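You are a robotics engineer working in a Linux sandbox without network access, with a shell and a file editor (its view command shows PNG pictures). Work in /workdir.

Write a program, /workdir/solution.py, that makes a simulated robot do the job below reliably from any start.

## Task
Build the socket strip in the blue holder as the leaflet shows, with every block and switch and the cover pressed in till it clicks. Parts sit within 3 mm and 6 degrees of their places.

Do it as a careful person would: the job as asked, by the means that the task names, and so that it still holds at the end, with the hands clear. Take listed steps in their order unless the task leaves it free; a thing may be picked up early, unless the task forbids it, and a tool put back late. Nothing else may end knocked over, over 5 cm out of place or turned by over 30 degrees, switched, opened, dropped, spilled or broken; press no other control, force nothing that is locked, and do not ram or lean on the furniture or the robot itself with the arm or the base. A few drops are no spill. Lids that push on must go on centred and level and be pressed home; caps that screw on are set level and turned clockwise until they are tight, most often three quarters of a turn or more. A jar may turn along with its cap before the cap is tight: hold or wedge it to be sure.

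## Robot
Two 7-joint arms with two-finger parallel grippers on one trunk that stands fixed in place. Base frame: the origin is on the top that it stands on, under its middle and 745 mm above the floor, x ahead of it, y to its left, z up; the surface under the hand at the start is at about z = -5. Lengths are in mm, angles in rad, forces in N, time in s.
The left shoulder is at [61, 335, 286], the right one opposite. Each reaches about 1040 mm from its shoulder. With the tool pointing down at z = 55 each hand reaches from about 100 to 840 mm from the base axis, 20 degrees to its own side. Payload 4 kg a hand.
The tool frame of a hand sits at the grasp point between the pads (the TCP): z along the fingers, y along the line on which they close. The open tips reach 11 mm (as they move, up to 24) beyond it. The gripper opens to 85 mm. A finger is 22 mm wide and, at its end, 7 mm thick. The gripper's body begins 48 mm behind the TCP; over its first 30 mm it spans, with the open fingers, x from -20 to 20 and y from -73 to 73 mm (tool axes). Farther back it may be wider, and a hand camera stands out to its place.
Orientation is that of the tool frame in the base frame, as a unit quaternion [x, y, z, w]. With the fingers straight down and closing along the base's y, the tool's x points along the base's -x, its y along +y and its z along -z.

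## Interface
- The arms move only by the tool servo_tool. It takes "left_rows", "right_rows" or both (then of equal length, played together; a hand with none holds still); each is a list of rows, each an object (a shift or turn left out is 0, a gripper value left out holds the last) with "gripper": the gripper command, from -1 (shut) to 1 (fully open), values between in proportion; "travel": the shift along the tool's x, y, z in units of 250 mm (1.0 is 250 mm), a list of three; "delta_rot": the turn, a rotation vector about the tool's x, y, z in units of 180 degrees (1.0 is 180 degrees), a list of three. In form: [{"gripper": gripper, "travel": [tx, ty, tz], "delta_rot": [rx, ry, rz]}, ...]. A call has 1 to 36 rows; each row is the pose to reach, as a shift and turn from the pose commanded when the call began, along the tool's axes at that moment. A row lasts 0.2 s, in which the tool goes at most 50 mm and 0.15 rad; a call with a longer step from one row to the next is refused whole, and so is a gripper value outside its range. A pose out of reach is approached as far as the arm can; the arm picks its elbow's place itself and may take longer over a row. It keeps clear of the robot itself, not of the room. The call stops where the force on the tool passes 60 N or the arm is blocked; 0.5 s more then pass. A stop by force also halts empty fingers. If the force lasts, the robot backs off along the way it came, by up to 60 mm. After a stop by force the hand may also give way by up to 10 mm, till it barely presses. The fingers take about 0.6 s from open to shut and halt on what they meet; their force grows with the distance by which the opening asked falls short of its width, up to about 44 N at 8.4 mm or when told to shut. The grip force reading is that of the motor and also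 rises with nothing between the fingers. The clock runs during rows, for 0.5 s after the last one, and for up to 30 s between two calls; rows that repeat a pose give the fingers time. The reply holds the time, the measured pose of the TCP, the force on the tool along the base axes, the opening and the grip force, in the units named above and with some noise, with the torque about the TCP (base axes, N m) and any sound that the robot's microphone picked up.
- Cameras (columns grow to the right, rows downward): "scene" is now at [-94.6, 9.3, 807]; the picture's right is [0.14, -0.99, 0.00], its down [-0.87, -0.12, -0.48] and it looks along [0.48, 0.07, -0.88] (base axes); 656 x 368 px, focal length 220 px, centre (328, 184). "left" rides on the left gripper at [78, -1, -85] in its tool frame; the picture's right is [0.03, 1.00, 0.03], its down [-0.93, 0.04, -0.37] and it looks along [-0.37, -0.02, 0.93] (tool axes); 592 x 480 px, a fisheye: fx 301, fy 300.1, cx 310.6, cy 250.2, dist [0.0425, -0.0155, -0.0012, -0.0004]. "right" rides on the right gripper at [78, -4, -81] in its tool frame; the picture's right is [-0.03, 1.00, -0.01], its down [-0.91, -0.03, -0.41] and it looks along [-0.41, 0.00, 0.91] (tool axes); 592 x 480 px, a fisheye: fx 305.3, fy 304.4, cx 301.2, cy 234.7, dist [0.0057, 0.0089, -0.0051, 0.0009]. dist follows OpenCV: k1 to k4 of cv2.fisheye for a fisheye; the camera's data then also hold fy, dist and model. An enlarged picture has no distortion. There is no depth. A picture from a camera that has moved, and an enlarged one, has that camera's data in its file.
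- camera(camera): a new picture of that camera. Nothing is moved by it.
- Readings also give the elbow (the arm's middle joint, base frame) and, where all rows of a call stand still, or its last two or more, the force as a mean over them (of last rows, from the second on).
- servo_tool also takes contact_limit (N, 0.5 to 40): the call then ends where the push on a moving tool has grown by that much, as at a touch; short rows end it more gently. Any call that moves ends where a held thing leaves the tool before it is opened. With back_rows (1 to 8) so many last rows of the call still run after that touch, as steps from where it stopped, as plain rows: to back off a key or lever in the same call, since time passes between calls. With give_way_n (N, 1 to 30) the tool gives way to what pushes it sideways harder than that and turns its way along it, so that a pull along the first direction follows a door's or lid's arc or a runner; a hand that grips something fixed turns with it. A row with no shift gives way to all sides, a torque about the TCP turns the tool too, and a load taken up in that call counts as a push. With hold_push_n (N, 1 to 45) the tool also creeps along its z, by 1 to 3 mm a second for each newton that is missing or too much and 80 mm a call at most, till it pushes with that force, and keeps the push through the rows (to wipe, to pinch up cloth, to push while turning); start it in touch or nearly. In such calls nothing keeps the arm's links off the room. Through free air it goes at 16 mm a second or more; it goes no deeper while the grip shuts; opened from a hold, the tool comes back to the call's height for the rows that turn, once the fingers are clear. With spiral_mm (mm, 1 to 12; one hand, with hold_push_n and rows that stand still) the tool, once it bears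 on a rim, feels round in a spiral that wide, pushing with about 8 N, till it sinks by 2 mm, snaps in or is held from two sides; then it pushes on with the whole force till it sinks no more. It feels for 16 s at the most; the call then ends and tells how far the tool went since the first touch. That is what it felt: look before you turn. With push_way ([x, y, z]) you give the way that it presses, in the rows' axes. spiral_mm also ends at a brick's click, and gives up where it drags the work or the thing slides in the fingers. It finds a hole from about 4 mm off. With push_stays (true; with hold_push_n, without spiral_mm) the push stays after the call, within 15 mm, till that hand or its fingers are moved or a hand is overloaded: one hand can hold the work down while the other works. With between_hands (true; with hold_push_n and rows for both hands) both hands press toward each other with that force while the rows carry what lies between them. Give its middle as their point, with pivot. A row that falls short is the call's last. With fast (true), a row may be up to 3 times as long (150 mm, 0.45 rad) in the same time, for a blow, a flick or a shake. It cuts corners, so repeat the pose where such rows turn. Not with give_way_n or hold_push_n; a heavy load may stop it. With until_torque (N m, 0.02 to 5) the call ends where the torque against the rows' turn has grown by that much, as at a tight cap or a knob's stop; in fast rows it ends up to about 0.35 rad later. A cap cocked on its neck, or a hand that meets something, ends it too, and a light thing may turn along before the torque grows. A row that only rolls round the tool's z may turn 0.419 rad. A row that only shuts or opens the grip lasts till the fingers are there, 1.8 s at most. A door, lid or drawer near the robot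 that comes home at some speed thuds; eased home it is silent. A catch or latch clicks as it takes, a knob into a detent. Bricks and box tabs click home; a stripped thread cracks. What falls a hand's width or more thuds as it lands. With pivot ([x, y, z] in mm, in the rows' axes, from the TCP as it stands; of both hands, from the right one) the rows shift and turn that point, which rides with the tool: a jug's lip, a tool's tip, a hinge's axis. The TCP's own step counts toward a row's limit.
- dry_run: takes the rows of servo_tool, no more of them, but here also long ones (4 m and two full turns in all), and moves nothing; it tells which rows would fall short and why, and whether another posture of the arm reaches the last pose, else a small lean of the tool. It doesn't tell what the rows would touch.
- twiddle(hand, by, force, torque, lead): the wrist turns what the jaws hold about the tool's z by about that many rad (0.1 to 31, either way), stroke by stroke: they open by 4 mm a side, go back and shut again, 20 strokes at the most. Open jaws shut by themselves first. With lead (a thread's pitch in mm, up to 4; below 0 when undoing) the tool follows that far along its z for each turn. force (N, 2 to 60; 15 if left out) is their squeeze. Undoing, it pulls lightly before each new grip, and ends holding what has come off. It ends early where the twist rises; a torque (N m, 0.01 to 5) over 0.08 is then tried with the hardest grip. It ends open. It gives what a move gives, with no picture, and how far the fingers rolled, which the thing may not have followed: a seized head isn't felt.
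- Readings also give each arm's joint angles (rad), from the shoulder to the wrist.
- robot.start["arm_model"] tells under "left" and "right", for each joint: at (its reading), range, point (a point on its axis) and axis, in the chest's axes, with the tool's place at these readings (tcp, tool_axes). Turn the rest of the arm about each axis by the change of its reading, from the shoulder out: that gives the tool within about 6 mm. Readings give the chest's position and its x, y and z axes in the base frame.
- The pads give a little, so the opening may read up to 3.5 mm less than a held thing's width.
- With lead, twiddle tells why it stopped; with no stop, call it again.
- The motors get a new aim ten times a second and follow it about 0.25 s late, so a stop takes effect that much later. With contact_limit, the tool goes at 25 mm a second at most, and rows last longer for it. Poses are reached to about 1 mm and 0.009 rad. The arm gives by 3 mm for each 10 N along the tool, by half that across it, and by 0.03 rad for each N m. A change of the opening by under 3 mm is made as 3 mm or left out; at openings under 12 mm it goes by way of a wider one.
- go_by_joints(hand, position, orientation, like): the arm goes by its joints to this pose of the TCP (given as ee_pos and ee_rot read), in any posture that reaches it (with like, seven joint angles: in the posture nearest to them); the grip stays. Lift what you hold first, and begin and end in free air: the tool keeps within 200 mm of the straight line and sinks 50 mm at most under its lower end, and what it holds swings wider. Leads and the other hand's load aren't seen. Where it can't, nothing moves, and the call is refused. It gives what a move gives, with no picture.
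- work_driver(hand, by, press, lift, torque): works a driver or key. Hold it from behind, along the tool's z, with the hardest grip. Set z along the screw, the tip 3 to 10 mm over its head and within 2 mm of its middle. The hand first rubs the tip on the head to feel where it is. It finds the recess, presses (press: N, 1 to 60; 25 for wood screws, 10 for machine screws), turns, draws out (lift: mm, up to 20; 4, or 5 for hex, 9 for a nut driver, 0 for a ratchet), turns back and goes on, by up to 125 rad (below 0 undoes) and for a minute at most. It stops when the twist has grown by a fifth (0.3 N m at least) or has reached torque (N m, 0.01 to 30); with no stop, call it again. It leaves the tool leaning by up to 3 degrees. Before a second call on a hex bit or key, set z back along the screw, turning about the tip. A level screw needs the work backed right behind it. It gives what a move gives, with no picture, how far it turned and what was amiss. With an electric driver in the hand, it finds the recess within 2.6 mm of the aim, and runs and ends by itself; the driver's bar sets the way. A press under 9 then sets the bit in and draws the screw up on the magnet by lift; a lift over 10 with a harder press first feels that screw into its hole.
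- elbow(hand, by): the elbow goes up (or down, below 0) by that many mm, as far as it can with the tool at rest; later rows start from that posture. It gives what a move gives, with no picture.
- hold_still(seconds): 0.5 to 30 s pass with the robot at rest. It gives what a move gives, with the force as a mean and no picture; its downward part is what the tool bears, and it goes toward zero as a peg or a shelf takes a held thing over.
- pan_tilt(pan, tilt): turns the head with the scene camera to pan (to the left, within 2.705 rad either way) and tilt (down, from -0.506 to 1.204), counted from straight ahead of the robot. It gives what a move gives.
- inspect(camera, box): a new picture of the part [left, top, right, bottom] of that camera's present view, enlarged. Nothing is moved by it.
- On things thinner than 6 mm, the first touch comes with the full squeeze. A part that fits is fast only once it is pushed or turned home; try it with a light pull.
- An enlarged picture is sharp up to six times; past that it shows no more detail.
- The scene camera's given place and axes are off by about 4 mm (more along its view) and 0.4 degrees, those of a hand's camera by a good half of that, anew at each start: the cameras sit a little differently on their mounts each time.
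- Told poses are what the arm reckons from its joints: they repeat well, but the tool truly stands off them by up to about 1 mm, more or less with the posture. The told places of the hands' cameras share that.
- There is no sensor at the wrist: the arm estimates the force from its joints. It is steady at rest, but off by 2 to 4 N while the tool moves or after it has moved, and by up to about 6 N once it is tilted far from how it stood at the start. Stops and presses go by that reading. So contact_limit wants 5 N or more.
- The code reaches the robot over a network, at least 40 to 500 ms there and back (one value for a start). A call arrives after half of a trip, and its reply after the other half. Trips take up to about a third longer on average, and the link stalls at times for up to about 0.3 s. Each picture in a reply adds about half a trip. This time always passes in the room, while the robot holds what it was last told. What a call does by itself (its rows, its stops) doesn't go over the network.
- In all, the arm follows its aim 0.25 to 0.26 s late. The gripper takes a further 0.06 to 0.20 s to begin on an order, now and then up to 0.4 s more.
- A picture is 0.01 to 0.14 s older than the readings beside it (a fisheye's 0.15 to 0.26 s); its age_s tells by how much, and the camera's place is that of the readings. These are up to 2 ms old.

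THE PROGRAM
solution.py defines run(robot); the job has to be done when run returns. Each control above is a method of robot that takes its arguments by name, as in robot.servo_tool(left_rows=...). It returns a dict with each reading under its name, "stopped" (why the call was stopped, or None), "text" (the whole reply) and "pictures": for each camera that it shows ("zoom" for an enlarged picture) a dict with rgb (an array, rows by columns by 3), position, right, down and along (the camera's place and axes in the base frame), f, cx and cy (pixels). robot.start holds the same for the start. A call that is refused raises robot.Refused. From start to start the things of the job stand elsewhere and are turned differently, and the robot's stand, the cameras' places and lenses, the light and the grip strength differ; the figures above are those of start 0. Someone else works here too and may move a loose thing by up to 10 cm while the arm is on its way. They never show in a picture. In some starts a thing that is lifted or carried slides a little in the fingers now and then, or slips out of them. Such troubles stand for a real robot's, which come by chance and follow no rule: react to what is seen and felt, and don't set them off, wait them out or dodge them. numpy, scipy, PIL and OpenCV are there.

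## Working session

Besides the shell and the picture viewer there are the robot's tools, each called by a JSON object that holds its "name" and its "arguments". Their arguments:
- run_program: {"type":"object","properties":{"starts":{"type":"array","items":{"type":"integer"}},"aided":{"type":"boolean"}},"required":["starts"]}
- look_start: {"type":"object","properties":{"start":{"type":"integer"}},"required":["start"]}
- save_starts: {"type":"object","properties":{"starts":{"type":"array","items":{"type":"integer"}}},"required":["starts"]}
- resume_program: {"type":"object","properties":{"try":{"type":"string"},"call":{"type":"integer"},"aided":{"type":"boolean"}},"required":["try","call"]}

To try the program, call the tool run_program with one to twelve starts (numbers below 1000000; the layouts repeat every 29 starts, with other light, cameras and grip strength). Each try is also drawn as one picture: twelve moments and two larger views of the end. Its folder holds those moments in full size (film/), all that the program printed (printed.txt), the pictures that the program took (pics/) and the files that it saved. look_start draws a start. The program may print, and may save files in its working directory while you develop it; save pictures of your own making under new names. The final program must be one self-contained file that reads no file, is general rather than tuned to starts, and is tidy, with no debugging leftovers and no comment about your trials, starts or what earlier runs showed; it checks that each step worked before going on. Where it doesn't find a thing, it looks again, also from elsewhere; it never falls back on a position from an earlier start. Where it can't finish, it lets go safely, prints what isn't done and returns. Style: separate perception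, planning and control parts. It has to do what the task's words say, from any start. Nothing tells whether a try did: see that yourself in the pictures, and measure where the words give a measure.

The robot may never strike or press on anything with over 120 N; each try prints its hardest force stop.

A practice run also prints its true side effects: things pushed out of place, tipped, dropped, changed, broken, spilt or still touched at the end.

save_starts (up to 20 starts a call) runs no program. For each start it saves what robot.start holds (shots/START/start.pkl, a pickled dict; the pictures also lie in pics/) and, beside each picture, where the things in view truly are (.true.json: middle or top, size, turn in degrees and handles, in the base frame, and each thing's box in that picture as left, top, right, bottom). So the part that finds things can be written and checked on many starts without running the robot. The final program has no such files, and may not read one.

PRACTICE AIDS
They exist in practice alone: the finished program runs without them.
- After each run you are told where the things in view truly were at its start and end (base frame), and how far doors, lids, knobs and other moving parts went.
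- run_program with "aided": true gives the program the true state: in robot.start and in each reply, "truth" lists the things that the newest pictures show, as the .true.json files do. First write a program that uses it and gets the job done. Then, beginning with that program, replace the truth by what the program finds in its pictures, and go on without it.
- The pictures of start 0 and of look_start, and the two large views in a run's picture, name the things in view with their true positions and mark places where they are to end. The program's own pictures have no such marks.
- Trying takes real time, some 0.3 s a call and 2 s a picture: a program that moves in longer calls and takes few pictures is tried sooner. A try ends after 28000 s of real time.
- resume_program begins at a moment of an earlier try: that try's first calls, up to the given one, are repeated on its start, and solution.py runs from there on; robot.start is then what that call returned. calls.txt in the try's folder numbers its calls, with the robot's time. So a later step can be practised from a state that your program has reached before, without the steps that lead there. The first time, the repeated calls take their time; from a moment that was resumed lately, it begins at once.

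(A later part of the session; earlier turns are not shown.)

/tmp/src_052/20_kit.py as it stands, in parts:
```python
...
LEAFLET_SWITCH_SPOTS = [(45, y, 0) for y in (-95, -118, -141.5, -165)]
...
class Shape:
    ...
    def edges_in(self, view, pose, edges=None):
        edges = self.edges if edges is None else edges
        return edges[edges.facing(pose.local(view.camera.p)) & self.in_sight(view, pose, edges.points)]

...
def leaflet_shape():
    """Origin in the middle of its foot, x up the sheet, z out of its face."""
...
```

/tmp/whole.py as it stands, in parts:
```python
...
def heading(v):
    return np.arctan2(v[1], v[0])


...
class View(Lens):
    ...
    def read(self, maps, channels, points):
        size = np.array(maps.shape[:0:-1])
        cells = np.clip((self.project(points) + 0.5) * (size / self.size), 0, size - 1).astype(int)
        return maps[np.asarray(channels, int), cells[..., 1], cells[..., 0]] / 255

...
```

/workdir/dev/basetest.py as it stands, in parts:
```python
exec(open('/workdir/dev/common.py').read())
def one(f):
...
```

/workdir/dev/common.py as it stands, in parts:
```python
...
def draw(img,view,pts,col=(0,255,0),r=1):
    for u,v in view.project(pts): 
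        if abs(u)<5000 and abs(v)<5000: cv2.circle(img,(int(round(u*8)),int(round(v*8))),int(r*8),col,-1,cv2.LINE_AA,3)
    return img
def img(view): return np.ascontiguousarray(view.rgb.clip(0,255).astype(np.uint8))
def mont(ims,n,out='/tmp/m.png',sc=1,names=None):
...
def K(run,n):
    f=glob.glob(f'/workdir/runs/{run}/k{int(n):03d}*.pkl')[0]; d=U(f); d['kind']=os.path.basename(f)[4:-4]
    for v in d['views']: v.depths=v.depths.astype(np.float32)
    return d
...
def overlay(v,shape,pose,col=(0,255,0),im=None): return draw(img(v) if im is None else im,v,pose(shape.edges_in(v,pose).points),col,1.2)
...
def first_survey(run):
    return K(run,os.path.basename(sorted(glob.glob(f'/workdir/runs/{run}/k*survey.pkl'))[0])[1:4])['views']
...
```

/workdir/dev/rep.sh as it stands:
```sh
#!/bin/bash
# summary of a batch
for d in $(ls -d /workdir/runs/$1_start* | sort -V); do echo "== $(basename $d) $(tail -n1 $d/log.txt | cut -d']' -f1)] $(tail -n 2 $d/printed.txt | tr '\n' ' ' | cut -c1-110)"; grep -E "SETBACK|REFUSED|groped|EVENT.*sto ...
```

{"name": "run_program", "arguments": {"starts": [151,180,125,126,127,128,129,130,131,132,134,135]}}

```text
start 151: the program ran to its end; ended at 1807 s after 1082 calls; force stops 0; side effects: none; picture: runs/054_start151/film.png
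truly, at the start (base frame, mm): brass contact rail middle [250.0, 303.0, 6.0], turned -85.0 degrees; brass contact rail middle [284.0, 306.0, 6.0], turned -85.0 degrees; mains connector middle [360.0, -111.0, 3.0], turned -114.0 degrees; fuse carrier middle [381.0, -2.0, -2.0], turned 96.0 degrees; overload breaker middle [311.0, 134.0, 1.0], turned 90.0 degrees; pilot lamp middle [193.0, 26.0, -2.0], turned -141.0 degrees; red rocker switch middle [330.0, 79.0, -1.0], turned -54.0 degrees; outlet block middle [59.0, 116.0, 9.0], turned -34.0 degrees; yellow rocker switch middle [240.0, -52.0, -1.0], turned -64.0 degrees; outlet block middle [134.0, -205.0, 9.0], turned 23.0 degrees; green rocker switch middle [387.0, 70.0, -1.0], turned 173.0 degrees; outlet block middle [272.0, 29.0, 9.0], turned 84.0 degrees; blue rocker switch middle [116.0, 135.0, -1.0], turned -25.0 degrees; outlet block middle [183.0, -76.0, 9.0], turned 178.0 degrees; charger block middle [262.0, 494.0, 2.0], turned -150.0 degrees; socket strip cover middle [381.0, 329.0, 9.0], turned 89.0 degrees
truly, at the end (base frame, mm): brass contact rail middle [158.0, 295.0, 10.0], turned -85.0 degrees; brass contact rail middle [203.0, 299.0, 10.0], turned -85.0 degrees; mains connector middle [166.0, 462.0, 17.0], turned 96.0 degrees; fuse carrier middle [168.0, 440.0, 17.0], turned -85.0 degrees; overload breaker middle [169.0, 420.0, 19.0], turned 95.0 degrees; red rocker switch middle [173.0, 383.0, 18.0], turned -85.0 degrees; outlet block middle [192.0, 165.0, 17.0], turned -85.0 degrees; yellow rocker switch middle [178.0, 321.0, 19.0], turned 96.0 degrees; outlet block middle [181.0, 289.0, 17.0], turned -84.0 degrees; green rocker switch middle [184.0, 258.0, 18.0], turned -85.0 degrees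; outlet block middle [187.0, 227.0, 18.0], turned 95.0 degrees; blue rocker switch middle [189.0, 196.0, 19.0], turned -85.0 degrees; outlet block middle [175.0, 352.0, 17.0], turned 95.0 degrees; charger block middle [195.0, 132.0, 17.0], turned 95.0 degrees; socket strip cover middle [180.0, 297.0, 17.0], turned -85.0 degrees; red glazed pot middle [272.0, -589.0, 16.0], turned -29.0 degrees
The socket strip is built.

start 180: the program ran to its end; ended at 2646 s after 1381 calls; force stops 0; side effects: none; picture: runs/054_start180/film.png
truly, at the start (base frame, mm): brass contact rail middle [250.0, 303.0, 6.0], turned -85.0 degrees; brass contact rail middle [284.0, 306.0, 6.0], turned -85.0 degrees; mains connector middle [360.0, -111.0, 3.0], turned -114.0 degrees; fuse carrier middle [381.0, -2.0, -2.0], turned 96.0 degrees; overload breaker middle [311.0, 134.0, 1.0], turned 90.0 degrees; pilot lamp middle [193.0, 26.0, -2.0], turned -141.0 degrees; red rocker switch middle [330.0, 79.0, -1.0], turned -54.0 degrees; outlet block middle [59.0, 116.0, 9.0], turned -34.0 degrees; yellow rocker switch middle [240.0, -52.0, -1.0], turned -64.0 degrees; outlet block middle [134.0, -205.0, 9.0], turned 23.0 degrees; green rocker switch middle [387.0, 70.0, -1.0], turned 173.0 degrees; outlet block middle [272.0, 29.0, 9.0], turned 84.0 degrees; blue rocker switch middle [116.0, 135.0, -1.0], turned -25.0 degrees; outlet block middle [183.0, -76.0, 9.0], turned 178.0 degrees; charger block middle [262.0, 494.0, 2.0], turned -150.0 degrees; socket strip cover middle [381.0, 329.0, 9.0], turned 89.0 degrees
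truly, at the end (base frame, mm): brass contact rail middle [158.0, 295.0, 10.0], turned -85.0 degrees; brass contact rail middle [203.0, 300.0, 10.0], turned -85.0 degrees; mains connector middle [166.0, 462.0, 17.0], turned 95.0 degrees; fuse carrier middle [168.0, 440.0, 17.0], turned -85.0 degrees; overload breaker middle [170.0, 421.0, 19.0], turned 95.0 degrees; pilot lamp middle [171.0, 401.0, 17.0], turned 95.0 degrees; red rocker switch middle [173.0, 383.0, 19.0], turned 95.0 degrees; outlet block middle [193.0, 165.0, 17.0], turned -85.0 degrees; yellow rocker switch middle [179.0, 321.0, 19.0], turned 95.0 degrees; outlet block middle [176.0, 352.0, 17.0], turned 96.0 degrees; green rocker switch middle [184.0, 259.0, 19.0], turned -85.0 degrees; outlet block middle [187.0, 227.0, 17.0], turned 95.0 degrees; blue rocker switch middle [190.0, 197.0, 19.0], turned -85.0 degrees; outlet block middle [181.0, 290.0, 17.0], turned 95.0 degrees; charger block middle [196.0, 132.0, 17.0], turned 95.0 degrees; socket strip cover middle [181.0, 297.0, 17.0], turned -85.0 degrees
The socket strip is built.

start 125: the program ran to its end; ended at 1832 s after 1039 calls; force stops 0; side effects: none; picture: runs/054_start125/film.png
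truly, at the start (base frame, mm): brass contact rail middle [307.0, 239.0, 7.0], turned -84.0 degrees; brass contact rail middle [341.0, 243.0, 7.0], turned -84.0 degrees; mains connector middle [374.0, -10.0, 4.0], turned 154.0 degrees; fuse carrier middle [203.0, -43.0, -1.0], turned -124.0 degrees; overload breaker middle [72.0, -154.0, 2.0], turned -107.0 degrees; pilot lamp middle [154.0, 16.0, -1.0], turned 87.0 degrees; red rocker switch middle [264.0, -240.0, 1.0], turned 24.0 degrees; outlet block middle [312.0, 431.0, 10.0], turned 8.0 degrees; yellow rocker switch middle [262.0, -126.0, 1.0], turned -146.0 degrees; outlet block middle [461.0, -111.0, 10.0], turned 99.0 degrees; green rocker switch middle [437.0, 12.0, 1.0], turned -28.0 degrees; outlet block middle [398.0, -105.0, 10.0], turned 170.0 degrees; blue rocker switch middle [401.0, -175.0, 1.0], turned -122.0 degrees; outlet block middle [426.0, -233.0, 10.0], turned -23.0 degrees; charger block middle [322.0, -92.0, 3.0], turned 50.0 degrees; socket strip cover middle [422.0, 235.0, 10.0], turned -91.0 degrees
truly, at the end (base frame, mm): brass contact rail middle [261.0, 235.0, 11.0], turned -84.0 degrees; brass contact rail middle [215.0, 230.0, 11.0], turned -84.0 degrees; mains connector middle [220.0, 400.0, 19.0], turned 96.0 degrees; fuse carrier middle [222.0, 378.0, 19.0], turned 96.0 degrees; overload breaker middle [224.0, 358.0, 21.0], turned -84.0 degrees; pilot lamp middle [226.0, 338.0, 19.0], turned -174.0 degrees; red rocker switch middle [228.0, 319.0, 20.0], turned -84.0 degrees; outlet block middle [232.0, 287.0, 19.0], turned 96.0 degrees; yellow rocker switch middle [235.0, 256.0, 20.0], turned 96.0 degrees; outlet block middle [252.0, 97.0, 19.0], turned 96.0 degrees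; green rocker switch middle [242.0, 192.0, 20.0], turned -84.0 degrees; outlet block middle [238.0, 224.0, 19.0], turned 96.0 degrees; blue rocker switch middle [249.0, 129.0, 20.0], turned 96.0 degrees; outlet block middle [245.0, 161.0, 19.0], turned -84.0 degrees; charger block middle [256.0, 63.0, 19.0], turned -84.0 degrees; socket strip cover middle [238.0, 232.0, 18.0], turned -84.0 degrees
The socket strip is built.

start 126: the program ran to its end; ended at 2291 s after 1231 calls; force stops 0; side effects: none; picture: runs/054_start126/film.png
truly, at the start (base frame, mm): brass contact rail middle [355.0, 378.0, 4.0], turned -95.0 degrees; brass contact rail middle [386.0, 375.0, 4.0], turned -95.0 degrees; mains connector middle [486.0, 607.0, 1.0], turned 168.0 degrees; fuse carrier middle [212.0, -124.0, -3.0], turned -5.0 degrees; overload breaker middle [352.0, 126.0, -1.0], turned 135.0 degrees; pilot lamp middle [318.0, 71.0, -3.0], turned -145.0 degrees; red rocker switch middle [283.0, 19.0, -2.0], turned -87.0 degrees; outlet block middle [394.0, 194.0, 7.0], turned -38.0 degrees; yellow rocker switch middle [260.0, 165.0, -2.0], turned -5.0 degrees; outlet block middle [228.0, 12.0, 7.0], turned -88.0 degrees; green rocker switch middle [204.0, 71.0, -2.0], turned 110.0 degrees; outlet block middle [141.0, -55.0, 7.0], turned -159.0 degrees; blue rocker switch middle [254.0, -74.0, -2.0], turned -121.0 degrees; outlet block middle [364.0, 31.0, 7.0], turned 48.0 degrees; charger block middle [400.0, 107.0, 0.0], turned -136.0 degrees; socket strip cover middle [478.0, 376.0, 6.0], turned -89.0 degrees
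truly, at the end (base frame, mm): brass contact rail middle [304.0, 383.0, 8.0], turned -95.0 degrees; brass contact rail middle [263.0, 386.0, 8.0], turned 85.0 degrees; mains connector middle [297.0, 537.0, 14.0], turned 85.0 degrees; fuse carrier middle [295.0, 517.0, 14.0], turned -95.0 degrees; overload breaker middle [293.0, 499.0, 16.0], turned -95.0 degrees; pilot lamp middle [292.0, 480.0, 15.0], turned -95.0 degrees; red rocker switch middle [290.0, 463.0, 16.0], turned -95.0 degrees; outlet block middle [283.0, 377.0, 14.0], turned -95.0 degrees; yellow rocker switch middle [285.0, 406.0, 16.0], turned -95.0 degrees; outlet block middle [278.0, 319.0, 14.0], turned -95.0 degrees; green rocker switch middle [280.0, 348.0, 16.0], turned 85.0 degrees; outlet block middle [272.0, 261.0, 15.0], turned -95.0 degrees; blue rocker switch middle [275.0, 290.0, 16.0], turned -95.0 degrees; outlet block middle [288.0, 435.0, 15.0], turned 85.0 degrees; charger block middle [270.0, 230.0, 14.0], turned 85.0 degrees; socket strip cover middle [283.0, 384.0, 14.0], turned -95.0 degrees
The socket strip is built.

start 127: the program ran to its end; ended at 3198 s after 1656 calls; force stops 0; side effects: none; picture: runs/054_start127/film.png
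truly, at the start (base frame, mm): brass contact rail middle [340.0, 177.0, 7.0], turned -94.0 degrees; brass contact rail middle [374.0, 175.0, 7.0], turned -94.0 degrees; mains connector middle [171.0, -45.0, 4.0], turned -57.0 degrees; fuse carrier middle [403.0, -27.0, -1.0], turned 93.0 degrees; overload breaker middle [174.0, -355.0, 2.0], turned 21.0 degrees; pilot lamp middle [401.0, -102.0, -1.0], turned -87.0 degrees; red rocker switch middle [378.0, -228.0, 0.0], turned 92.0 degrees; outlet block middle [343.0, 382.0, 10.0], turned 100.0 degrees; yellow rocker switch middle [354.0, -316.0, 0.0], turned -50.0 degrees; outlet block middle [229.0, -114.0, 10.0], turned -150.0 degrees; green rocker switch middle [553.0, -265.0, 0.0], turned -15.0 degrees; outlet block middle [429.0, -203.0, 10.0], turned 163.0 degrees; blue rocker switch middle [512.0, -340.0, 0.0], turned -23.0 degrees; outlet block middle [67.0, -122.0, 10.0], turned 22.0 degrees; charger block middle [225.0, -270.0, 3.0], turned 89.0 degrees; socket strip cover middle [460.0, 230.0, 9.0], turned -93.0 degrees
truly, at the end (base frame, mm): brass contact rail middle [247.0, 183.0, 11.0], turned -94.0 degrees; brass contact rail middle [292.0, 181.0, 11.0], turned 86.0 degrees; mains connector middle [373.0, 230.0, 23.0], turned 71.0 degrees; fuse carrier middle [403.0, -27.0, -1.0], turned 93.0 degrees; overload breaker middle [174.0, -355.0, 2.0], turned 21.0 degrees; pilot lamp middle [401.0, -102.0, -1.0], turned -87.0 degrees; red rocker switch middle [378.0, -228.0, 0.0], turned 92.0 degrees; outlet block middle [343.0, 382.0, 10.0], turned 100.0 degrees; yellow rocker switch middle [354.0, -316.0, 0.0], turned -50.0 degrees; outlet block middle [229.0, -114.0, 10.0], turned -150.0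 degrees; green rocker switch middle [553.0, -265.0, 0.0], turned -15.0 degrees; outlet block middle [429.0, -203.0, 10.0], turned 163.0 degrees; blue rocker switch middle [512.0, -340.0, 0.0], turned -23.0 degrees; outlet block middle [67.0, -122.0, 10.0], turned 22.0 degrees; charger block middle [225.0, -270.0, 3.0], turned 89.0 degrees; socket strip cover middle [460.0, 230.0, 9.0], turned -93.0 degrees
Stopped: the right arm fell short: out of reach.
Not done: mains, fuse, breaker, lamp, outlet, outlet, outlet, outlet, charger, red switch, yellow switch, green switch, blue switch, cover.

start 128: the program ran to its end; ended at 1602 s after 993 calls; force stops 0; side effects: none; picture: runs/054_start128/film.png
truly, at the start (base frame, mm): brass contact rail middle [331.0, 282.0, 7.0], turned -88.0 degrees; brass contact rail middle [364.0, 284.0, 7.0], turned -88.0 degrees; mains connector middle [333.0, 453.0, 4.0], turned -176.0 degrees; fuse carrier middle [316.0, -37.0, -1.0], turned 83.0 degrees; overload breaker middle [130.0, 69.0, 2.0], turned -57.0 degrees; pilot lamp middle [488.0, -168.0, -1.0], turned 6.0 degrees; red rocker switch middle [214.0, -164.0, 1.0], turned 177.0 degrees; outlet block middle [481.0, -21.0, 10.0], turned -121.0 degrees; yellow rocker switch middle [292.0, -110.0, 1.0], turned -158.0 degrees; outlet block middle [63.0, 136.0, 10.0], turned 5.0 degrees; green rocker switch middle [307.0, 26.0, 1.0], turned 44.0 degrees; outlet block middle [489.0, -97.0, 10.0], turned 2.0 degrees; blue rocker switch middle [438.0, 61.0, 1.0], turned 11.0 degrees; outlet block middle [224.0, -11.0, 10.0], turned 167.0 degrees; charger block middle [125.0, -134.0, 3.0], turned 74.0 degrees; socket strip cover middle [465.0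, 280.0, 9.0], turned -84.0 degrees
truly, at the end (base frame, mm): brass contact rail middle [282.0, 280.0, 11.0], turned -87.0 degrees; brass contact rail middle [239.0, 278.0, 11.0], turned -88.0 degrees; mains connector middle [254.0, 439.0, 18.0], turned -88.0 degrees; fuse carrier middle [255.0, 418.0, 18.0], turned 93.0 degrees; pilot lamp middle [256.0, 380.0, 18.0], turned 93.0 degrees; outlet block middle [261.0, 272.0, 18.0], turned -87.0 degrees; yellow rocker switch middle [260.0, 302.0, 20.0], turned 92.0 degrees; outlet block middle [266.0, 150.0, 18.0], turned -88.0 degrees; green rocker switch middle [262.0, 241.0, 19.0], turned 93.0 degrees; outlet block middle [264.0, 211.0, 18.0], turned 93.0 degrees; blue rocker switch middle [265.0, 181.0, 20.0], turned -88.0 degrees; outlet block middle [258.0, 332.0, 18.0], turned -88.0 degrees; charger block middle [267.0, 118.0, 18.0], turned 92.0 degrees; socket strip cover middle [261.0, 279.0, 17.0], turned -88.0 degrees; green banded branch middle [323.0, -450.0, 35.0], turned 140.0 degrees; red glazed pot middle [343.0, -697.0, 17.0], turned -89.0 degrees
The socket strip is built.

start 129: the program ran to its end; ended at 1966 s after 1095 calls; force stops 1, the hardest at 60 N; side effects: none; picture: runs/054_start129/film.png
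truly, at the start (base frame, mm): brass contact rail middle [316.0, 246.0, 6.0], turned -96.0 degrees; brass contact rail middle [351.0, 242.0, 6.0], turned -96.0 degrees; mains connector middle [236.0, -38.0, 3.0], turned 150.0 degrees; fuse carrier middle [236.0, -96.0, -2.0], turned 19.0 degrees; overload breaker middle [378.0, 448.0, 1.0], turned -100.0 degrees; pilot lamp middle [482.0, 228.0, -2.0], turned 89.0 degrees; red rocker switch middle [376.0, -55.0, -1.0], turned 15.0 degrees; outlet block middle [327.0, 69.0, 9.0], turned -101.0 degrees; yellow rocker switch middle [453.0, 15.0, -1.0], turned 84.0 degrees; outlet block middle [88.0, 38.0, 9.0], turned 176.0 degrees; green rocker switch middle [463.0, -73.0, -1.0], turned -44.0 degrees; outlet block middle [123.0, 109.0, 9.0], turned 36.0 degrees; blue rocker switch middle [40.0, -117.0, -1.0], turned -114.0 degrees; outlet block middle [447.0, -217.0, 9.0], turned 144.0 degrees; charger block middle [155.0, -18.0, 2.0], turned 169.0 degrees; socket strip cover middle [412.0, 236.0, 8.0], turned -96.0 degrees
truly, at the end (base frame, mm): brass contact rail middle [269.0, 249.0, 10.0], turned -96.0 degrees; brass contact rail middle [225.0, 254.0, 10.0], turned -96.0 degrees; mains connector middle [264.0, 417.0, 18.0], turned -96.0 degrees; overload breaker middle [260.0, 376.0, 18.0], turned -95.0 degrees; pilot lamp middle [258.0, 356.0, 17.0], turned -96.0 degrees; red rocker switch middle [256.0, 338.0, 18.0], turned -96.0 degrees; outlet block middle [234.0, 120.0, 17.0], turned -96.0 degrees; yellow rocker switch middle [250.0, 276.0, 18.0], turned 84.0 degrees; outlet block middle [246.0, 245.0, 17.0], turned 84.0 degrees; green rocker switch middle [243.0, 213.0, 19.0], turned 84.0 degrees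; outlet block middle [252.0, 307.0, 17.0], turned 84.0 degrees; blue rocker switch middle [237.0, 151.0, 18.0], turned 84.0 degrees; outlet block middle [240.0, 182.0, 17.0], turned -95.0 degrees; charger block middle [231.0, 86.0, 17.0], turned -96.0 degrees; socket strip cover middle [247.0, 252.0, 16.0], turned -96.0 degrees; green banded branch middle [209.0, -477.0, 32.0], turned 132.0 degrees
The socket strip is built.

start 130: the program ran to its end; ended at 2073 s after 1214 calls; force stops 0; side effects: none; picture: runs/054_start130/film.png
truly, at the start (base frame, mm): brass contact rail middle [301.0, 225.0, 8.0], turned -91.0 degrees; brass contact rail middle [333.0, 224.0, 8.0], turned -91.0 degrees; mains connector middle [598.0, -175.0, 5.0], turned 179.0 degrees; fuse carrier middle [89.0, -18.0, 0.0], turned -42.0 degrees; overload breaker middle [379.0, -205.0, 3.0], turned -23.0 degrees; pilot lamp middle [168.0, -108.0, 0.0], turned -54.0 degrees; red rocker switch middle [168.0, -256.0, 1.0], turned -96.0 degrees; outlet block middle [361.0, 446.0, 11.0], turned -43.0 degrees; yellow rocker switch middle [258.0, -73.0, 1.0], turned 40.0 degrees; outlet block middle [94.0, -112.0, 11.0], turned 99.0 degrees; green rocker switch middle [192.0, 3.0, 1.0], turned 150.0 degrees; outlet block middle [291.0, -155.0, 11.0], turned 149.0 degrees; blue rocker switch middle [515.0, -203.0, 1.0], turned 53.0 degrees; outlet block middle [95.0, 50.0, 11.0], turned -30.0 degrees; charger block middle [367.0, -270.0, 4.0], turned 69.0 degrees; socket strip cover middle [406.0, 191.0, 10.0], turned -99.0 degrees
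truly, at the end (base frame, mm): brass contact rail middle [251.0, 225.0, 12.0], turned -91.0 degrees; brass contact rail middle [209.0, 227.0, 12.0], turned -91.0 degrees; mains connector middle [233.0, 385.0, 19.0], turned -91.0 degrees; fuse carrier middle [233.0, 364.0, 18.0], turned 89.0 degrees; overload breaker middle [233.0, 345.0, 20.0], turned -91.0 degrees; pilot lamp middle [232.0, 326.0, 18.0], turned 88.0 degrees; red rocker switch middle [232.0, 309.0, 20.0], turned -91.0 degrees; outlet block middle [231.0, 279.0, 19.0], turned -91.0 degrees; yellow rocker switch middle [231.0, 249.0, 20.0], turned -91.0 degrees; outlet block middle [227.0, 99.0, 18.0], turned 89.0 degrees; green rocker switch middle [229.0, 189.0, 20.0], turned -91.0 degrees; outlet block middle [230.0, 219.0, 20.0], turned -91.0 degrees; blue rocker switch middle [228.0, 129.0, 20.0], turned 90.0 degrees; outlet block middle [229.0, 159.0, 18.0], turned -91.0 degrees; charger block middle [226.0, 66.0, 18.0], turned -90.0 degrees; socket strip cover middle [230.0, 226.0, 18.0], turned -91.0 degrees
The socket strip is built.

start 131: the program ran to its end; ended at 2249 s after 1263 calls; force stops 0; side effects: none; picture: runs/054_start131/film.png
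truly, at the start (base frame, mm): brass contact rail middle [303.0, 218.0, 13.0], turned -89.0 degrees; brass contact rail middle [335.0, 219.0, 13.0], turned -89.0 degrees; mains connector middle [320.0, 428.0, 10.0], turned -6.0 degrees; fuse carrier middle [224.0, -225.0, 5.0], turned 121.0 degrees; overload breaker middle [483.0, -296.0, 8.0], turned 54.0 degrees; pilot lamp middle [314.0, -114.0, 5.0], turned -146.0 degrees; red rocker switch middle [77.0, -89.0, 7.0], turned 118.0 degrees; outlet block middle [112.0, 103.0, 15.0], turned -43.0 degrees; yellow rocker switch middle [115.0, -7.0, 7.0], turned 163.0 degrees; outlet block middle [414.0, 0.0, 15.0], turned 123.0 degrees; green rocker switch middle [352.0, 40.0, 7.0], turned 90.0 degrees; outlet block middle [394.0, -229.0, 15.0], turned 15.0 degrees; blue rocker switch middle [143.0, -329.0, 7.0], turned -66.0 degrees; outlet block middle [263.0, -147.0, 15.0], turned -4.0 degrees; charger block middle [285.0, -246.0, 9.0], turned -102.0 degrees; socket strip cover middle [405.0, 232.0, 15.0], turned 98.0 degrees
truly, at the end (base frame, mm): brass contact rail middle [252.0, 217.0, 16.0], turned -88.0 degrees; brass contact rail middle [210.0, 217.0, 16.0], turned -89.0 degrees; mains connector middle [228.0, 372.0, 23.0], turned 92.0 degrees; fuse carrier middle [228.0, 352.0, 23.0], turned -89.0 degrees; overload breaker middle [229.0, 333.0, 24.0], turned 92.0 degrees; pilot lamp middle [229.0, 315.0, 23.0], turned -88.0 degrees; red rocker switch middle [230.0, 298.0, 24.0], turned 92.0 degrees; outlet block middle [232.0, 210.0, 23.0], turned -88.0 degrees; yellow rocker switch middle [231.0, 239.0, 24.0], turned 92.0 degrees; outlet block middle [230.0, 269.0, 23.0], turned 92.0 degrees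; green rocker switch middle [233.0, 181.0, 24.0], turned -88.0 degrees; outlet block middle [233.0, 151.0, 23.0], turned 92.0 degrees; blue rocker switch middle [234.0, 122.0, 24.0], turned -88.0 degrees; outlet block middle [235.0, 93.0, 23.0], turned 91.0 degrees; charger block middle [236.0, 61.0, 23.0], turned -88.0 degrees; socket strip cover middle [232.0, 217.0, 23.0], turned -89.0 degrees
The socket strip is built.

start 132: the program ran to its end; ended at 2304 s after 1227 calls; force stops 0; side effects: none; picture: runs/054_start132/film.png
truly, at the start (base frame, mm): brass contact rail middle [300.0, 255.0, 6.0], turned -96.0 degrees; brass contact rail middle [334.0, 252.0, 6.0], turned -96.0 degrees; mains connector middle [390.0, -124.0, 3.0], turned 52.0 degrees; fuse carrier middle [233.0, -10.0, -2.0], turned -134.0 degrees; overload breaker middle [29.0, -176.0, 1.0], turned 106.0 degrees; pilot lamp middle [122.0, -128.0, -2.0], turned -53.0 degrees; red rocker switch middle [210.0, -91.0, -1.0], turned 9.0 degrees; outlet block middle [337.0, 468.0, 9.0], turned -130.0 degrees; yellow rocker switch middle [425.0, 28.0, -1.0], turned 2.0 degrees; outlet block middle [387.0, -345.0, 9.0], turned 132.0 degrees; green rocker switch middle [137.0, 1.0, -1.0], turned -174.0 degrees; outlet block middle [338.0, 17.0, 9.0], turned -46.0 degrees; blue rocker switch middle [50.0, -86.0, -1.0], turned -133.0 degrees; outlet block middle [344.0, -188.0, 9.0], turned 58.0 degrees; charger block middle [177.0, -238.0, 2.0], turned -91.0 degrees; socket strip cover middle [442.0, 243.0, 8.0], turned -102.0 degrees
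truly, at the end (base frame, mm): brass contact rail middle [252.0, 261.0, 10.0], turned -96.0 degrees; brass contact rail middle [208.0, 265.0, 10.0], turned -96.0 degrees; mains connector middle [247.0, 428.0, 17.0], turned -96.0 degrees; fuse carrier middle [245.0, 407.0, 17.0], turned 84.0 degrees; pilot lamp middle [241.0, 367.0, 17.0], turned 85.0 degrees; red rocker switch middle [239.0, 349.0, 18.0], turned 84.0 degrees; outlet block middle [236.0, 318.0, 17.0], turned -96.0 degrees; yellow rocker switch middle [232.0, 286.0, 18.0], turned -95.0 degrees; outlet block middle [223.0, 192.0, 18.0], turned -96.0 degrees; green rocker switch middle [226.0, 224.0, 19.0], turned -96.0 degrees; outlet block middle [229.0, 255.0, 17.0], turned -96.0 degrees; blue rocker switch middle [220.0, 161.0, 18.0], turned -96.0 degrees; outlet block middle [217.0, 130.0, 17.0], turned 84.0 degrees; charger block middle [213.0, 96.0, 17.0], turned -96.0 degrees; socket strip cover middle [230.0, 263.0, 16.0], turned -96.0 degrees; blue banded branch middle [285.0, -487.0, 35.0], turned 59.0 degrees
The socket strip is built.

start 134: the program ran to its end; ended at 195 s after 95 calls; force stops 0; side effects: none; picture: runs/054_start134/film.png
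truly, at the start (base frame, mm): brass contact rail middle [363.0, 250.0, 6.0], turned -96.0 degrees; brass contact rail middle [398.0, 247.0, 6.0], turned -96.0 degrees; mains connector middle [337.0, 24.0, 3.0], turned -75.0 degrees; fuse carrier middle [196.0, -74.0, -2.0], turned 27.0 degrees; overload breaker middle [158.0, -193.0, 1.0], turned -90.0 degrees; pilot lamp middle [138.0, -113.0, -2.0], turned -119.0 degrees; red rocker switch middle [449.0, 14.0, 0.0], turned 132.0 degrees; outlet block middle [549.0, 471.0, 9.0], turned -175.0 degrees; yellow rocker switch middle [111.0, 119.0, 0.0], turned 94.0 degrees; outlet block middle [384.0, -25.0, 9.0], turned 157.0 degrees; green rocker switch middle [279.0, -43.0, 0.0], turned -114.0 degrees; outlet block middle [440.0, -82.0, 9.0], turned 91.0 degrees; blue rocker switch middle [93.0, 48.0, 0.0], turned 83.0 degrees; outlet block middle [325.0, -188.0, 9.0], turned -33.0 degrees; charger block middle [167.0, 123.0, 2.0], turned -177.0 degrees; socket strip cover middle [467.0, 252.0, 9.0], turned -91.0 degrees
truly, at the end (base frame, mm): brass contact rail middle [363.0, 250.0, 6.0], turned -96.0 degrees; brass contact rail middle [398.0, 247.0, 6.0], turned -96.0 degrees; mains connector middle [337.0, 24.0, 3.0], turned -75.0 degrees; fuse carrier middle [196.0, -74.0, -2.0], turned 27.0 degrees; overload breaker middle [158.0, -193.0, 1.0], turned -90.0 degrees; pilot lamp middle [138.0, -113.0, -2.0], turned -119.0 degrees; red rocker switch middle [449.0, 14.0, 0.0], turned 132.0 degrees; outlet block middle [549.0, 471.0, 9.0], turned -175.0 degrees; yellow rocker switch middle [111.0, 119.0, 0.0], turned 94.0 degrees; outlet block middle [384.0, -25.0, 9.0], turned 157.0 degrees; green rocker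 switch middle [279.0, -43.0, 0.0], turned -114.0 degrees; outlet block middle [440.0, -82.0, 9.0], turned 91.0 degrees; blue rocker switch middle [93.0, 48.0, 0.0], turned 83.0 degrees; outlet block middle [325.0, -188.0, 9.0], turned -33.0 degrees; charger block middle [167.0, 123.0, 2.0], turned -177.0 degrees; socket strip cover middle [467.0, 252.0, 9.0], turned -91.0 degrees
Stopped: the leaflet cannot be read.
Not done: rail, rail, mains, fuse, breaker, lamp, outlet, outlet, outlet, outlet, charger, red switch, yellow switch, green switch, blue switch, cover.

start 135: the program ran to its end; ended at 1958 s after 996 calls; force stops 0; side effects: none; picture: runs/054_start135/film.png
truly, at the start (base frame, mm): brass contact rail middle [346.0, 222.0, 9.0], turned -93.0 degrees; brass contact rail middle [381.0, 220.0, 9.0], turned -93.0 degrees; mains connector middle [421.0, -35.0, 6.0], turned 18.0 degrees; fuse carrier middle [355.0, -56.0, 1.0], turned 76.0 degrees; overload breaker middle [334.0, -147.0, 4.0], turned 28.0 degrees; pilot lamp middle [112.0, -98.0, 1.0], turned 97.0 degrees; red rocker switch middle [440.0, -89.0, 3.0], turned -149.0 degrees; outlet block middle [421.0, 471.0, 12.0], turned -41.0 degrees; yellow rocker switch middle [432.0, -160.0, 3.0], turned -160.0 degrees; outlet block middle [99.0, 74.0, 12.0], turned 25.0 degrees; green rocker switch middle [132.0, -269.0, 3.0], turned -131.0 degrees; outlet block middle [554.0, -283.0, 12.0], turned -74.0 degrees; blue rocker switch middle [242.0, -83.0, 3.0], turned -77.0 degrees; outlet block middle [486.0, -298.0, 12.0], turned 97.0 degrees; charger block middle [381.0, -122.0, 5.0], turned -76.0 degrees; socket strip cover middle [448.0, 223.0, 12.0], turned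 -100.0 degrees
truly, at the end (base frame, mm): brass contact rail middle [254.0, 227.0, 14.0], turned -93.0 degrees; brass contact rail middle [300.0, 225.0, 14.0], turned -93.0 degrees; mains connector middle [286.0, 394.0, 21.0], turned 86.0 degrees; fuse carrier middle [285.0, 372.0, 21.0], turned -92.0 degrees; overload breaker middle [284.0, 352.0, 23.0], turned -93.0 degrees; red rocker switch middle [282.0, 313.0, 22.0], turned -93.0 degrees; outlet block middle [270.0, 90.0, 21.0], turned -93.0 degrees; yellow rocker switch middle [278.0, 250.0, 22.0], turned 87.0 degrees; outlet block middle [280.0, 281.0, 21.0], turned 87.0 degrees; green rocker switch middle [275.0, 186.0, 22.0], turned -93.0 degrees; outlet block middle [276.0, 218.0, 21.0], turned -93.0 degrees; blue rocker switch middle [271.0, 122.0, 22.0], turned 87.0 degrees; outlet block middle [273.0, 154.0, 21.0], turned 86.0 degrees; charger block middle [268.0, 56.0, 21.0], turned 86.0 degrees; socket strip cover middle [277.0, 225.0, 20.0], turned -93.0 degrees; green banded branch middle [268.0, -507.0, 38.0], turned 135.0 degrees
The socket strip is built.
```

```bash
cd /workdir; dev/rep.sh 054 14 140; grep -E "leaflet|bench|wall|cal " runs/054_start134/log.txt | cut -c1-160 | head -30; for d in runs/054_*; do echo $(basename $d) $(grep -c snap $d/log.txt) $(grep " leaflet " $d/log.txt | head -1); done
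```

```text
== 054_start125 [1825 1843 c1037] The socket strip is built. 
[265 383 c141] EVENT stopped in row 2 (left hand): it sank and bears again, or is held from two sides
[265 383 c141] groped [-0.1   1.44 -1.22] False
[505 606 c272] EVENT stopped in row 2 (right hand): it sank and bears again, or is held from two sides
[505 606 c272] groped [-0.95 -0.92 -0.98] True
[578 671 c312] REFUSED go_by_joints it found no way there; nothing moved
[772 851 c411] EVENT stopped in row 2 (right hand): it sank and bears again, or is held from two sides
[772 851 c411] groped [ 0.76 -1.68  0.09] True
[1313 1372 c733] SETBACK the fingers missed the green switch
[1824 1843 c1036] EVENT stopped in row 4 (left hand): the held thing left the tool
== 054_start126 [2284 2145 c1228] The socket strip is built. 
[148 185 c53] EVENT stopped in row 3 (left hand): the held thing left the tool
[349 431 c187] SETBACK the fingers missed the mains
[720 743 c371] EVENT stopped in row 2 (left hand): it sank and bears again, or is held from two sides
[720 743 c371] groped [ 1.58 -0.98  0.01] True
[788 806 c407] REFUSED go_by_joints it found no way there; nothing moved
[801 818 c413] EVENT stopped in row 4 (left hand): the held thing left the tool
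[804 820 c416] SETBACK the left arm fell short: stopped in row 4 (left hand): the held thing left the tool
[900 897 c450] SETBACK no way to bring the breaker to its seat
[1210 1162 c595] groped [0.23 0.33 1.68] False
[1932 1842 c1032] REFUSED go_by_joints it found no way there; nothing moved
[2120 2023 c1147] EVENT stopped in row 5 (left hand): the held thing left the tool
[2122 2024 c1149] SETBACK the left arm fell short: stopped in row 5 (left hand): the held thing left the tool
== 054_start127 [3194 2793 c1652] Stopped: the right arm fell short: out of reach. Not done: mains, fuse, breaker, lamp, outlet, outlet, outlet,
[231 346 c125] EVENT stopped in row 4 (left hand): the held thing left the tool
[234 348 c128] SETBACK the left arm fell short: stopped in row 4 (left hand): the held thing left the tool
[514 589 c272] EVENT go_by_joints stopped (right hand): the held thing left the tool
[516 590 c274] SETBACK the right arm fell short: stopped (right hand): the held thing left the tool
[2552 2388 c1416] SETBACK the mains is nowhere to be seen
[2624 2436 c1445] SETBACK the mains is nowhere to be seen
[2707 2487 c1474] SETBACK the mains is nowhere to be seen
[2782 2535 c1503] SETBACK the mains is nowhere to be seen
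[2862 2583 c1532] SETBACK the mains is nowhere to be seen
[2942 2635 c1561] SETBACK the mains is nowhere to be seen
[3016 2681 c1590] SETBACK the mains is nowhere to be seen
[3099 2733 c1619] SETBACK the mains is nowhere to be seen
[3188 2790 c1649] REFUSED go_by_joints it found no way there; nothing moved
[3190 2791 c1650] REFUSED go_by_joints it found no way there; nothing moved
== 054_start128 [1596 1669 c992] The socket strip is built. 
[138 211 c51] EVENT stopped in row 3 (left hand): the held thing left the tool
[258 358 c132] EVENT stopped in row 2 (right hand): it sank and bears again, or is held from two sides
[258 358 c132] groped [-0.55 -0.17 -0.85] False
[522 598 c285] EVENT stopped in row 2 (left hand): it sank and bears again, or is held from two sides
[522 598 c285] groped [ 1.61 -0.73  0.36] True
[711 780 c405] EVENT stopped in row 2 (right hand): it sank and bears again, or is held from two sides
[711 780 c405] groped [ 0.09 -0.85 -0.65] True
== 054_start129 [1954 1932 c1091] The socket strip is built. 
[143 218 c50] EVENT stopped in row 3 (left hand): the held thing left the tool
[296 409 c151] groped [-1.72  2.29 -0.99] False
[508 588 c276] REFUSED go_by_joints it found no way there; nothing moved
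[540 623 c290] EVENT stopped in row 2 (left hand): it sank and bears again, or is held from two sides
[540 623 c290] groped [-2.67 -1.72  1.34] True
[818 878 c450] EVENT stopped in row 2 (right hand): it sank and bears again, or is held from two sides
[818 878 c450] groped [-0.4  -0.85 -0.88] True
[965 1026 c538] SETBACK the fingers missed the outlet
[1588 1601 c877] EVENT stopped in row 8 (left hand): the force on the tool passed its limit at 60 N (the readings are from after the stop)
[1589 1603 c879] EVENT stopped in row 3 (left hand): the held thing left the tool
[1591 1604 c880] SETBACK the left arm fell short: stopped in row 8 (left hand): the force on the tool passed its limit at 60 N (the readings
[1906 1874 c1054] REFUSED go_by_joints it found no way there; nothing moved
[1906 1874 c1054] REFUSED go_by_joints it found no way there; nothing moved
[1952 1925 c1090] EVENT stopped in row 3 (left hand): the held thing left the tool
== 054_start130 [2066 2124 c1210] The socket strip is built. 
[200 306 c92] groped [-1.36 -5.83  4.56] False
[220 332 c109] SETBACK the rail does not go in
[675 752 c370] REFUSED go_by_joints it found no way there; nothing moved
[682 759 c371] REFUSED go_by_joints it found no way there; nothing moved
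[762 839 c409] groped [-0.09  2.36  4.16] False
[1055 1123 c575] EVENT stopped in row 2 (right hand): it sank and bears again, or is held from two sides
[1055 1123 c575] groped [-1.4  -1.48 -0.83] False
[1664 1725 c955] REFUSED go_by_joints it found no way there; nothing moved
[1872 1915 c1077] EVENT stopped in row 2 (left hand): it sank and bears again, or is held from two sides
[1872 1915 c1077] groped [-2.67 -1.83 10.41] False
[2065 2124 c1209] EVENT stopped in row 5 (right hand): the held thing left the tool
== 054_start131 [2242 2281 c1258] The socket strip is built. 
[557 648 c326] groped [-0.02  0.47  2.83] False
[844 930 c488] EVENT stopped in row 2 (right hand): it sank and bears again, or is held from two sides
[844 930 c488] groped [ 0.04 -1.43 -1.24] True
[868 957 c502] SETBACK the fingers missed the outlet
[1387 1481 c794] SETBACK the yellow switch is not where it was
[1498 1583 c832] SETBACK the yellow switch is not where it was
[1760 1812 c973] REFUSED go_by_joints it found no way there; nothing moved
[1847 1895 c1031] REFUSED go_by_joints it found no way there; nothing moved
[1852 1897 c1032] REFUSED go_by_joints it found no way there; nothing moved
[1853 1898 c1033] REFUSED go_by_joints it found no way there; nothing moved
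[1854 1898 c1034] SETBACK the right arm fell short: out of reach
[2241 2281 c1257] EVENT stopped in row 3 (left hand): the held thing left the tool
== 054_start132 [2295 2216 c1223] The socket strip is built. 
[212 310 c95] EVENT stopped in row 2 (right hand): it sank and bears again, or is held from two sides
[212 310 c95] groped [-0.49 -1.86 -0.28] False
[399 483 c215] REFUSED go_by_joints it found no way there; nothing moved
[402 486 c216] REFUSED go_by_joints it found no way there; nothing moved
[573 645 c306] EVENT stopped in row 2 (left hand): it sank and bears again, or is held from two sides
[573 645 c306] groped [ 0.92 -0.19  1.21] True
[856 900 c461] EVENT stopped in row 2 (right hand): it sank and bears again, or is held from two sides
[856 900 c461] groped [-0.45 -1.38 -0.23] True
[1795 1785 c964] SETBACK no room to put the blue switch in
[1923 1869 c1013] SETBACK no room to put the blue switch in
== 054_start134 [187 272 c94] Stopped: the leaflet cannot be read. Not done: rail, rail, mains, fuse, breaker, lamp, outlet, outlet, outlet,
[152 244 c58] SETBACK the leaflet cannot be read
[156 247 c62] SETBACK the leaflet cannot be read
[160 250 c66] SETBACK the leaflet cannot be read
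[164 253 c70] SETBACK the leaflet cannot be read
[167 256 c74] SETBACK the leaflet cannot be read
[171 259 c78] SETBACK the leaflet cannot be read
[175 262 c82] SETBACK the leaflet cannot be read
[180 265 c86] SETBACK the leaflet cannot be read
[183 268 c90] SETBACK the leaflet cannot be read
[187 272 c94] SETBACK the leaflet cannot be read
== 054_start135 [1952 1982 c994] The socket strip is built. 
[602 681 c287] groped [-1.52 -1.26  3.96] False
[802 869 c388] REFUSED go_by_joints it found no way there; nothing moved
[868 944 c420] EVENT stopped in row 2 (right hand): it sank and bears again, or is held from two sides
[868 944 c420] groped [ 0.71 -0.3   0.68] True
== 054_start151 [1795 1856 c1081] The socket strip is built. 
[485 585 c283] EVENT stopped in row 2 (left hand): it sank and bears again, or is held from two sides
[485 585 c283] groped [-0.9   0.78 -1.28] True
[654 726 c392] SETBACK the fingers missed the lamp
[870 905 c497] EVENT stopped in row 2 (left hand): it sank and bears again, or is held from two sides
[870 905 c497] groped [ 0.39  0.8  -0.33] True
== 054_start180 [2633 2643 c1380] The socket strip is built. 
[290 409 c139] groped [-1.83  2.92 -1.52] False
[539 629 c278] EVENT stopped in row 2 (left hand): it sank and bears again, or is held from two sides
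[539 629 c278] groped [-0.99  0.39 -0.26] True
[803 863 c419] groped [2.68 2.33 5.67] False
[1034 1103 c548] SETBACK the outlet does not go home
[1969 2013 c1053] SETBACK the green switch does not go home
[2129 2153 c1110] SETBACK the fingers missed the green switch
[6 7 c8] keep k001wall
[6 9 c8] wall 856.44 [747.15 -65.37  -5.  ] -5.0 273.51
[27 22 c13] cal right [ 1.56  0.93 -2.34  0.    0.    0.  ] 0.99
[60 46 c28] cal left [ 0.55  0.65 -1.23 -0.   -0.   -0.  ] 0.97
[94 189 c42] bench 102.62 -7.85 [('base', [293.4, 257.3, 10.9]), ('rack', [380.4, 248.7, -1.6]), ('rail', [397.8, 247.0, 6.1]), ('rail', [362.9, 250.5, 6.1]), (
[140 236 c54] bench 102.63 -8.36 [('base', [293.4, 257.3, 10.4]), ('rack', [380.4, 248.9, -2.1]), ('rail', [397.9, 247.2, 5.6]), ('rail', [363.0, 250.6, 5.6]), 
[152 243 c58] keep k003leaflet
[152 244 c58] leaflet (0, 1, 2, 3) 0.0 0.0
[152 244 c58] SETBACK the leaflet cannot be read
[156 247 c62] keep k004leaflet
[156 247 c62] leaflet (1, 0, 2, 3) 0.0 0.0
[156 247 c62] SETBACK the leaflet cannot be read
[160 250 c66] keep k005leaflet
[160 250 c66] leaflet (0, 1, 2, 3) 0.0 0.0
[160 250 c66] SETBACK the leaflet cannot be read
[164 253 c70] keep k006leaflet
[164 253 c70] leaflet (0, 1, 2, 3) 0.0 0.0
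[164 253 c70] SETBACK the leaflet cannot be read
[167 256 c74] keep k007leaflet
[167 256 c74] leaflet (0, 1, 2, 3) 0.0 0.0
[167 256 c74] SETBACK the leaflet cannot be read
[171 259 c78] keep k008leaflet
[171 259 c78] leaflet (0, 1, 2, 3) 0.03 0.03
[171 259 c78] SETBACK the leaflet cannot be read
[175 262 c82] keep k009leaflet
[175 262 c82] leaflet (1, 0, 2, 3) 0.0 0.0
[175 262 c82] SETBACK the leaflet cannot be read
[180 265 c86] keep k010leaflet
[180 265 c86] leaflet (1, 0, 2, 3) 0.0 0.0
[180 265 c86] SETBACK the leaflet cannot be read
054_start125 14 [154 247 c59] leaflet (0, 1, 2, 3) 1.0 0.5
054_start126 14 [165 233 c58] leaflet (0, 1, 2, 3) 1.0 0.5
054_start127 0 [142 214 c58] leaflet (0, 1, 2, 3) 0.99 0.5
054_start128 14 [150 236 c56] leaflet (0, 1, 2, 3) 1.0 0.5
054_start129 14 [156 249 c55] leaflet (0, 1, 2, 3) 1.0 0.5
054_start130 13 [146 219 c58] leaflet (0, 1, 2, 3) 0.98 0.5
054_start131 14 [146 212 c59] leaflet (0, 1, 2, 3) 0.91 0.5
054_start132 14 [158 245 c59] leaflet (0, 1, 2, 3) 1.0 0.5
054_start134 0 [152 244 c58] leaflet (0, 1, 2, 3) 0.0 0.0
054_start135 14 [168 253 c55] leaflet (0, 1, 2, 3) 1.0 0.5
054_start151 14 [156 259 c55] leaflet (0, 1, 2, 3) 1.0 0.5
054_start180 14 [164 257 c55] leaflet (0, 1, 2, 3) 1.0 0.5
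```

```bash
cd /workdir && cat > /tmp/t.py <<'E'
exec(open('/workdir/dev/common.py').read())
ims=[]
for n in (3,8):
    d=K('054_start134',n); v=d['views'][0]; lp=d['extra']; ims.append(draw(img(v),v,lp(np.array(LEAFLET_SWITCH_SPOTS)),r=3))
print(lp.p,np.degrees(heading(lp.R[:,2])))
V=first_survey('054_start134')
for v in V:
    if len(leaflet_shape().edges_in(v,lp))>5: ims.append(overlay(v,leaflet_shape(),lp))
for v in K('054_start134',1)['views']: ims.append(overlay(v,leaflet_shape(),lp))
mont(ims,3,sc=.8)
E
python /tmp/t.py; grep -n -A22 "^def leaflet_shape" src/20_kit.py
```

```text
[509.86 250.05  -5.  ] 178.82032441850666
183:def leaflet_shape():
184-    """Origin in the middle of its foot, x up the sheet, z out of its face."""
185-    w, h = LEAFLET_HALF_WIDTH, LEAFLET_HEIGHT
186-    edges = [Edges.rectangle((h / 2, 0, 0), (h / 2, w), 6)]
187-    edges += [Edges.line((x, -w + 9, 0), (x, w - 9, 0), 12) for x in (7, 95, 183.5, 272)]
188-    edges += [Edges.line((95, y, 0), (272, y, 0), 8) for y in (-204.5, -102, 0, 102, 204.5)]
189-    edges += [Edges.line((7, y, 0), (95, y, 0), 8) for y in (-204.5, -51, 102, 204.5)]
190-    prop = Box.between((0, -w, 0), (h * 0.85, w, 60)).placed(Pose().turned(-2 * LEAFLET_LEAN * EY, EX * h))
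191-    dabs = [(point, EZ, "grey") for point in grid((15, 80, 170), np.linspace(-195, 195, 8), [0]).reshape(-1, 3)]
192-    return Shape([Box.between((0, -w, -40), (h, w, 0)), prop], edges, dabs)
193-
194-
```

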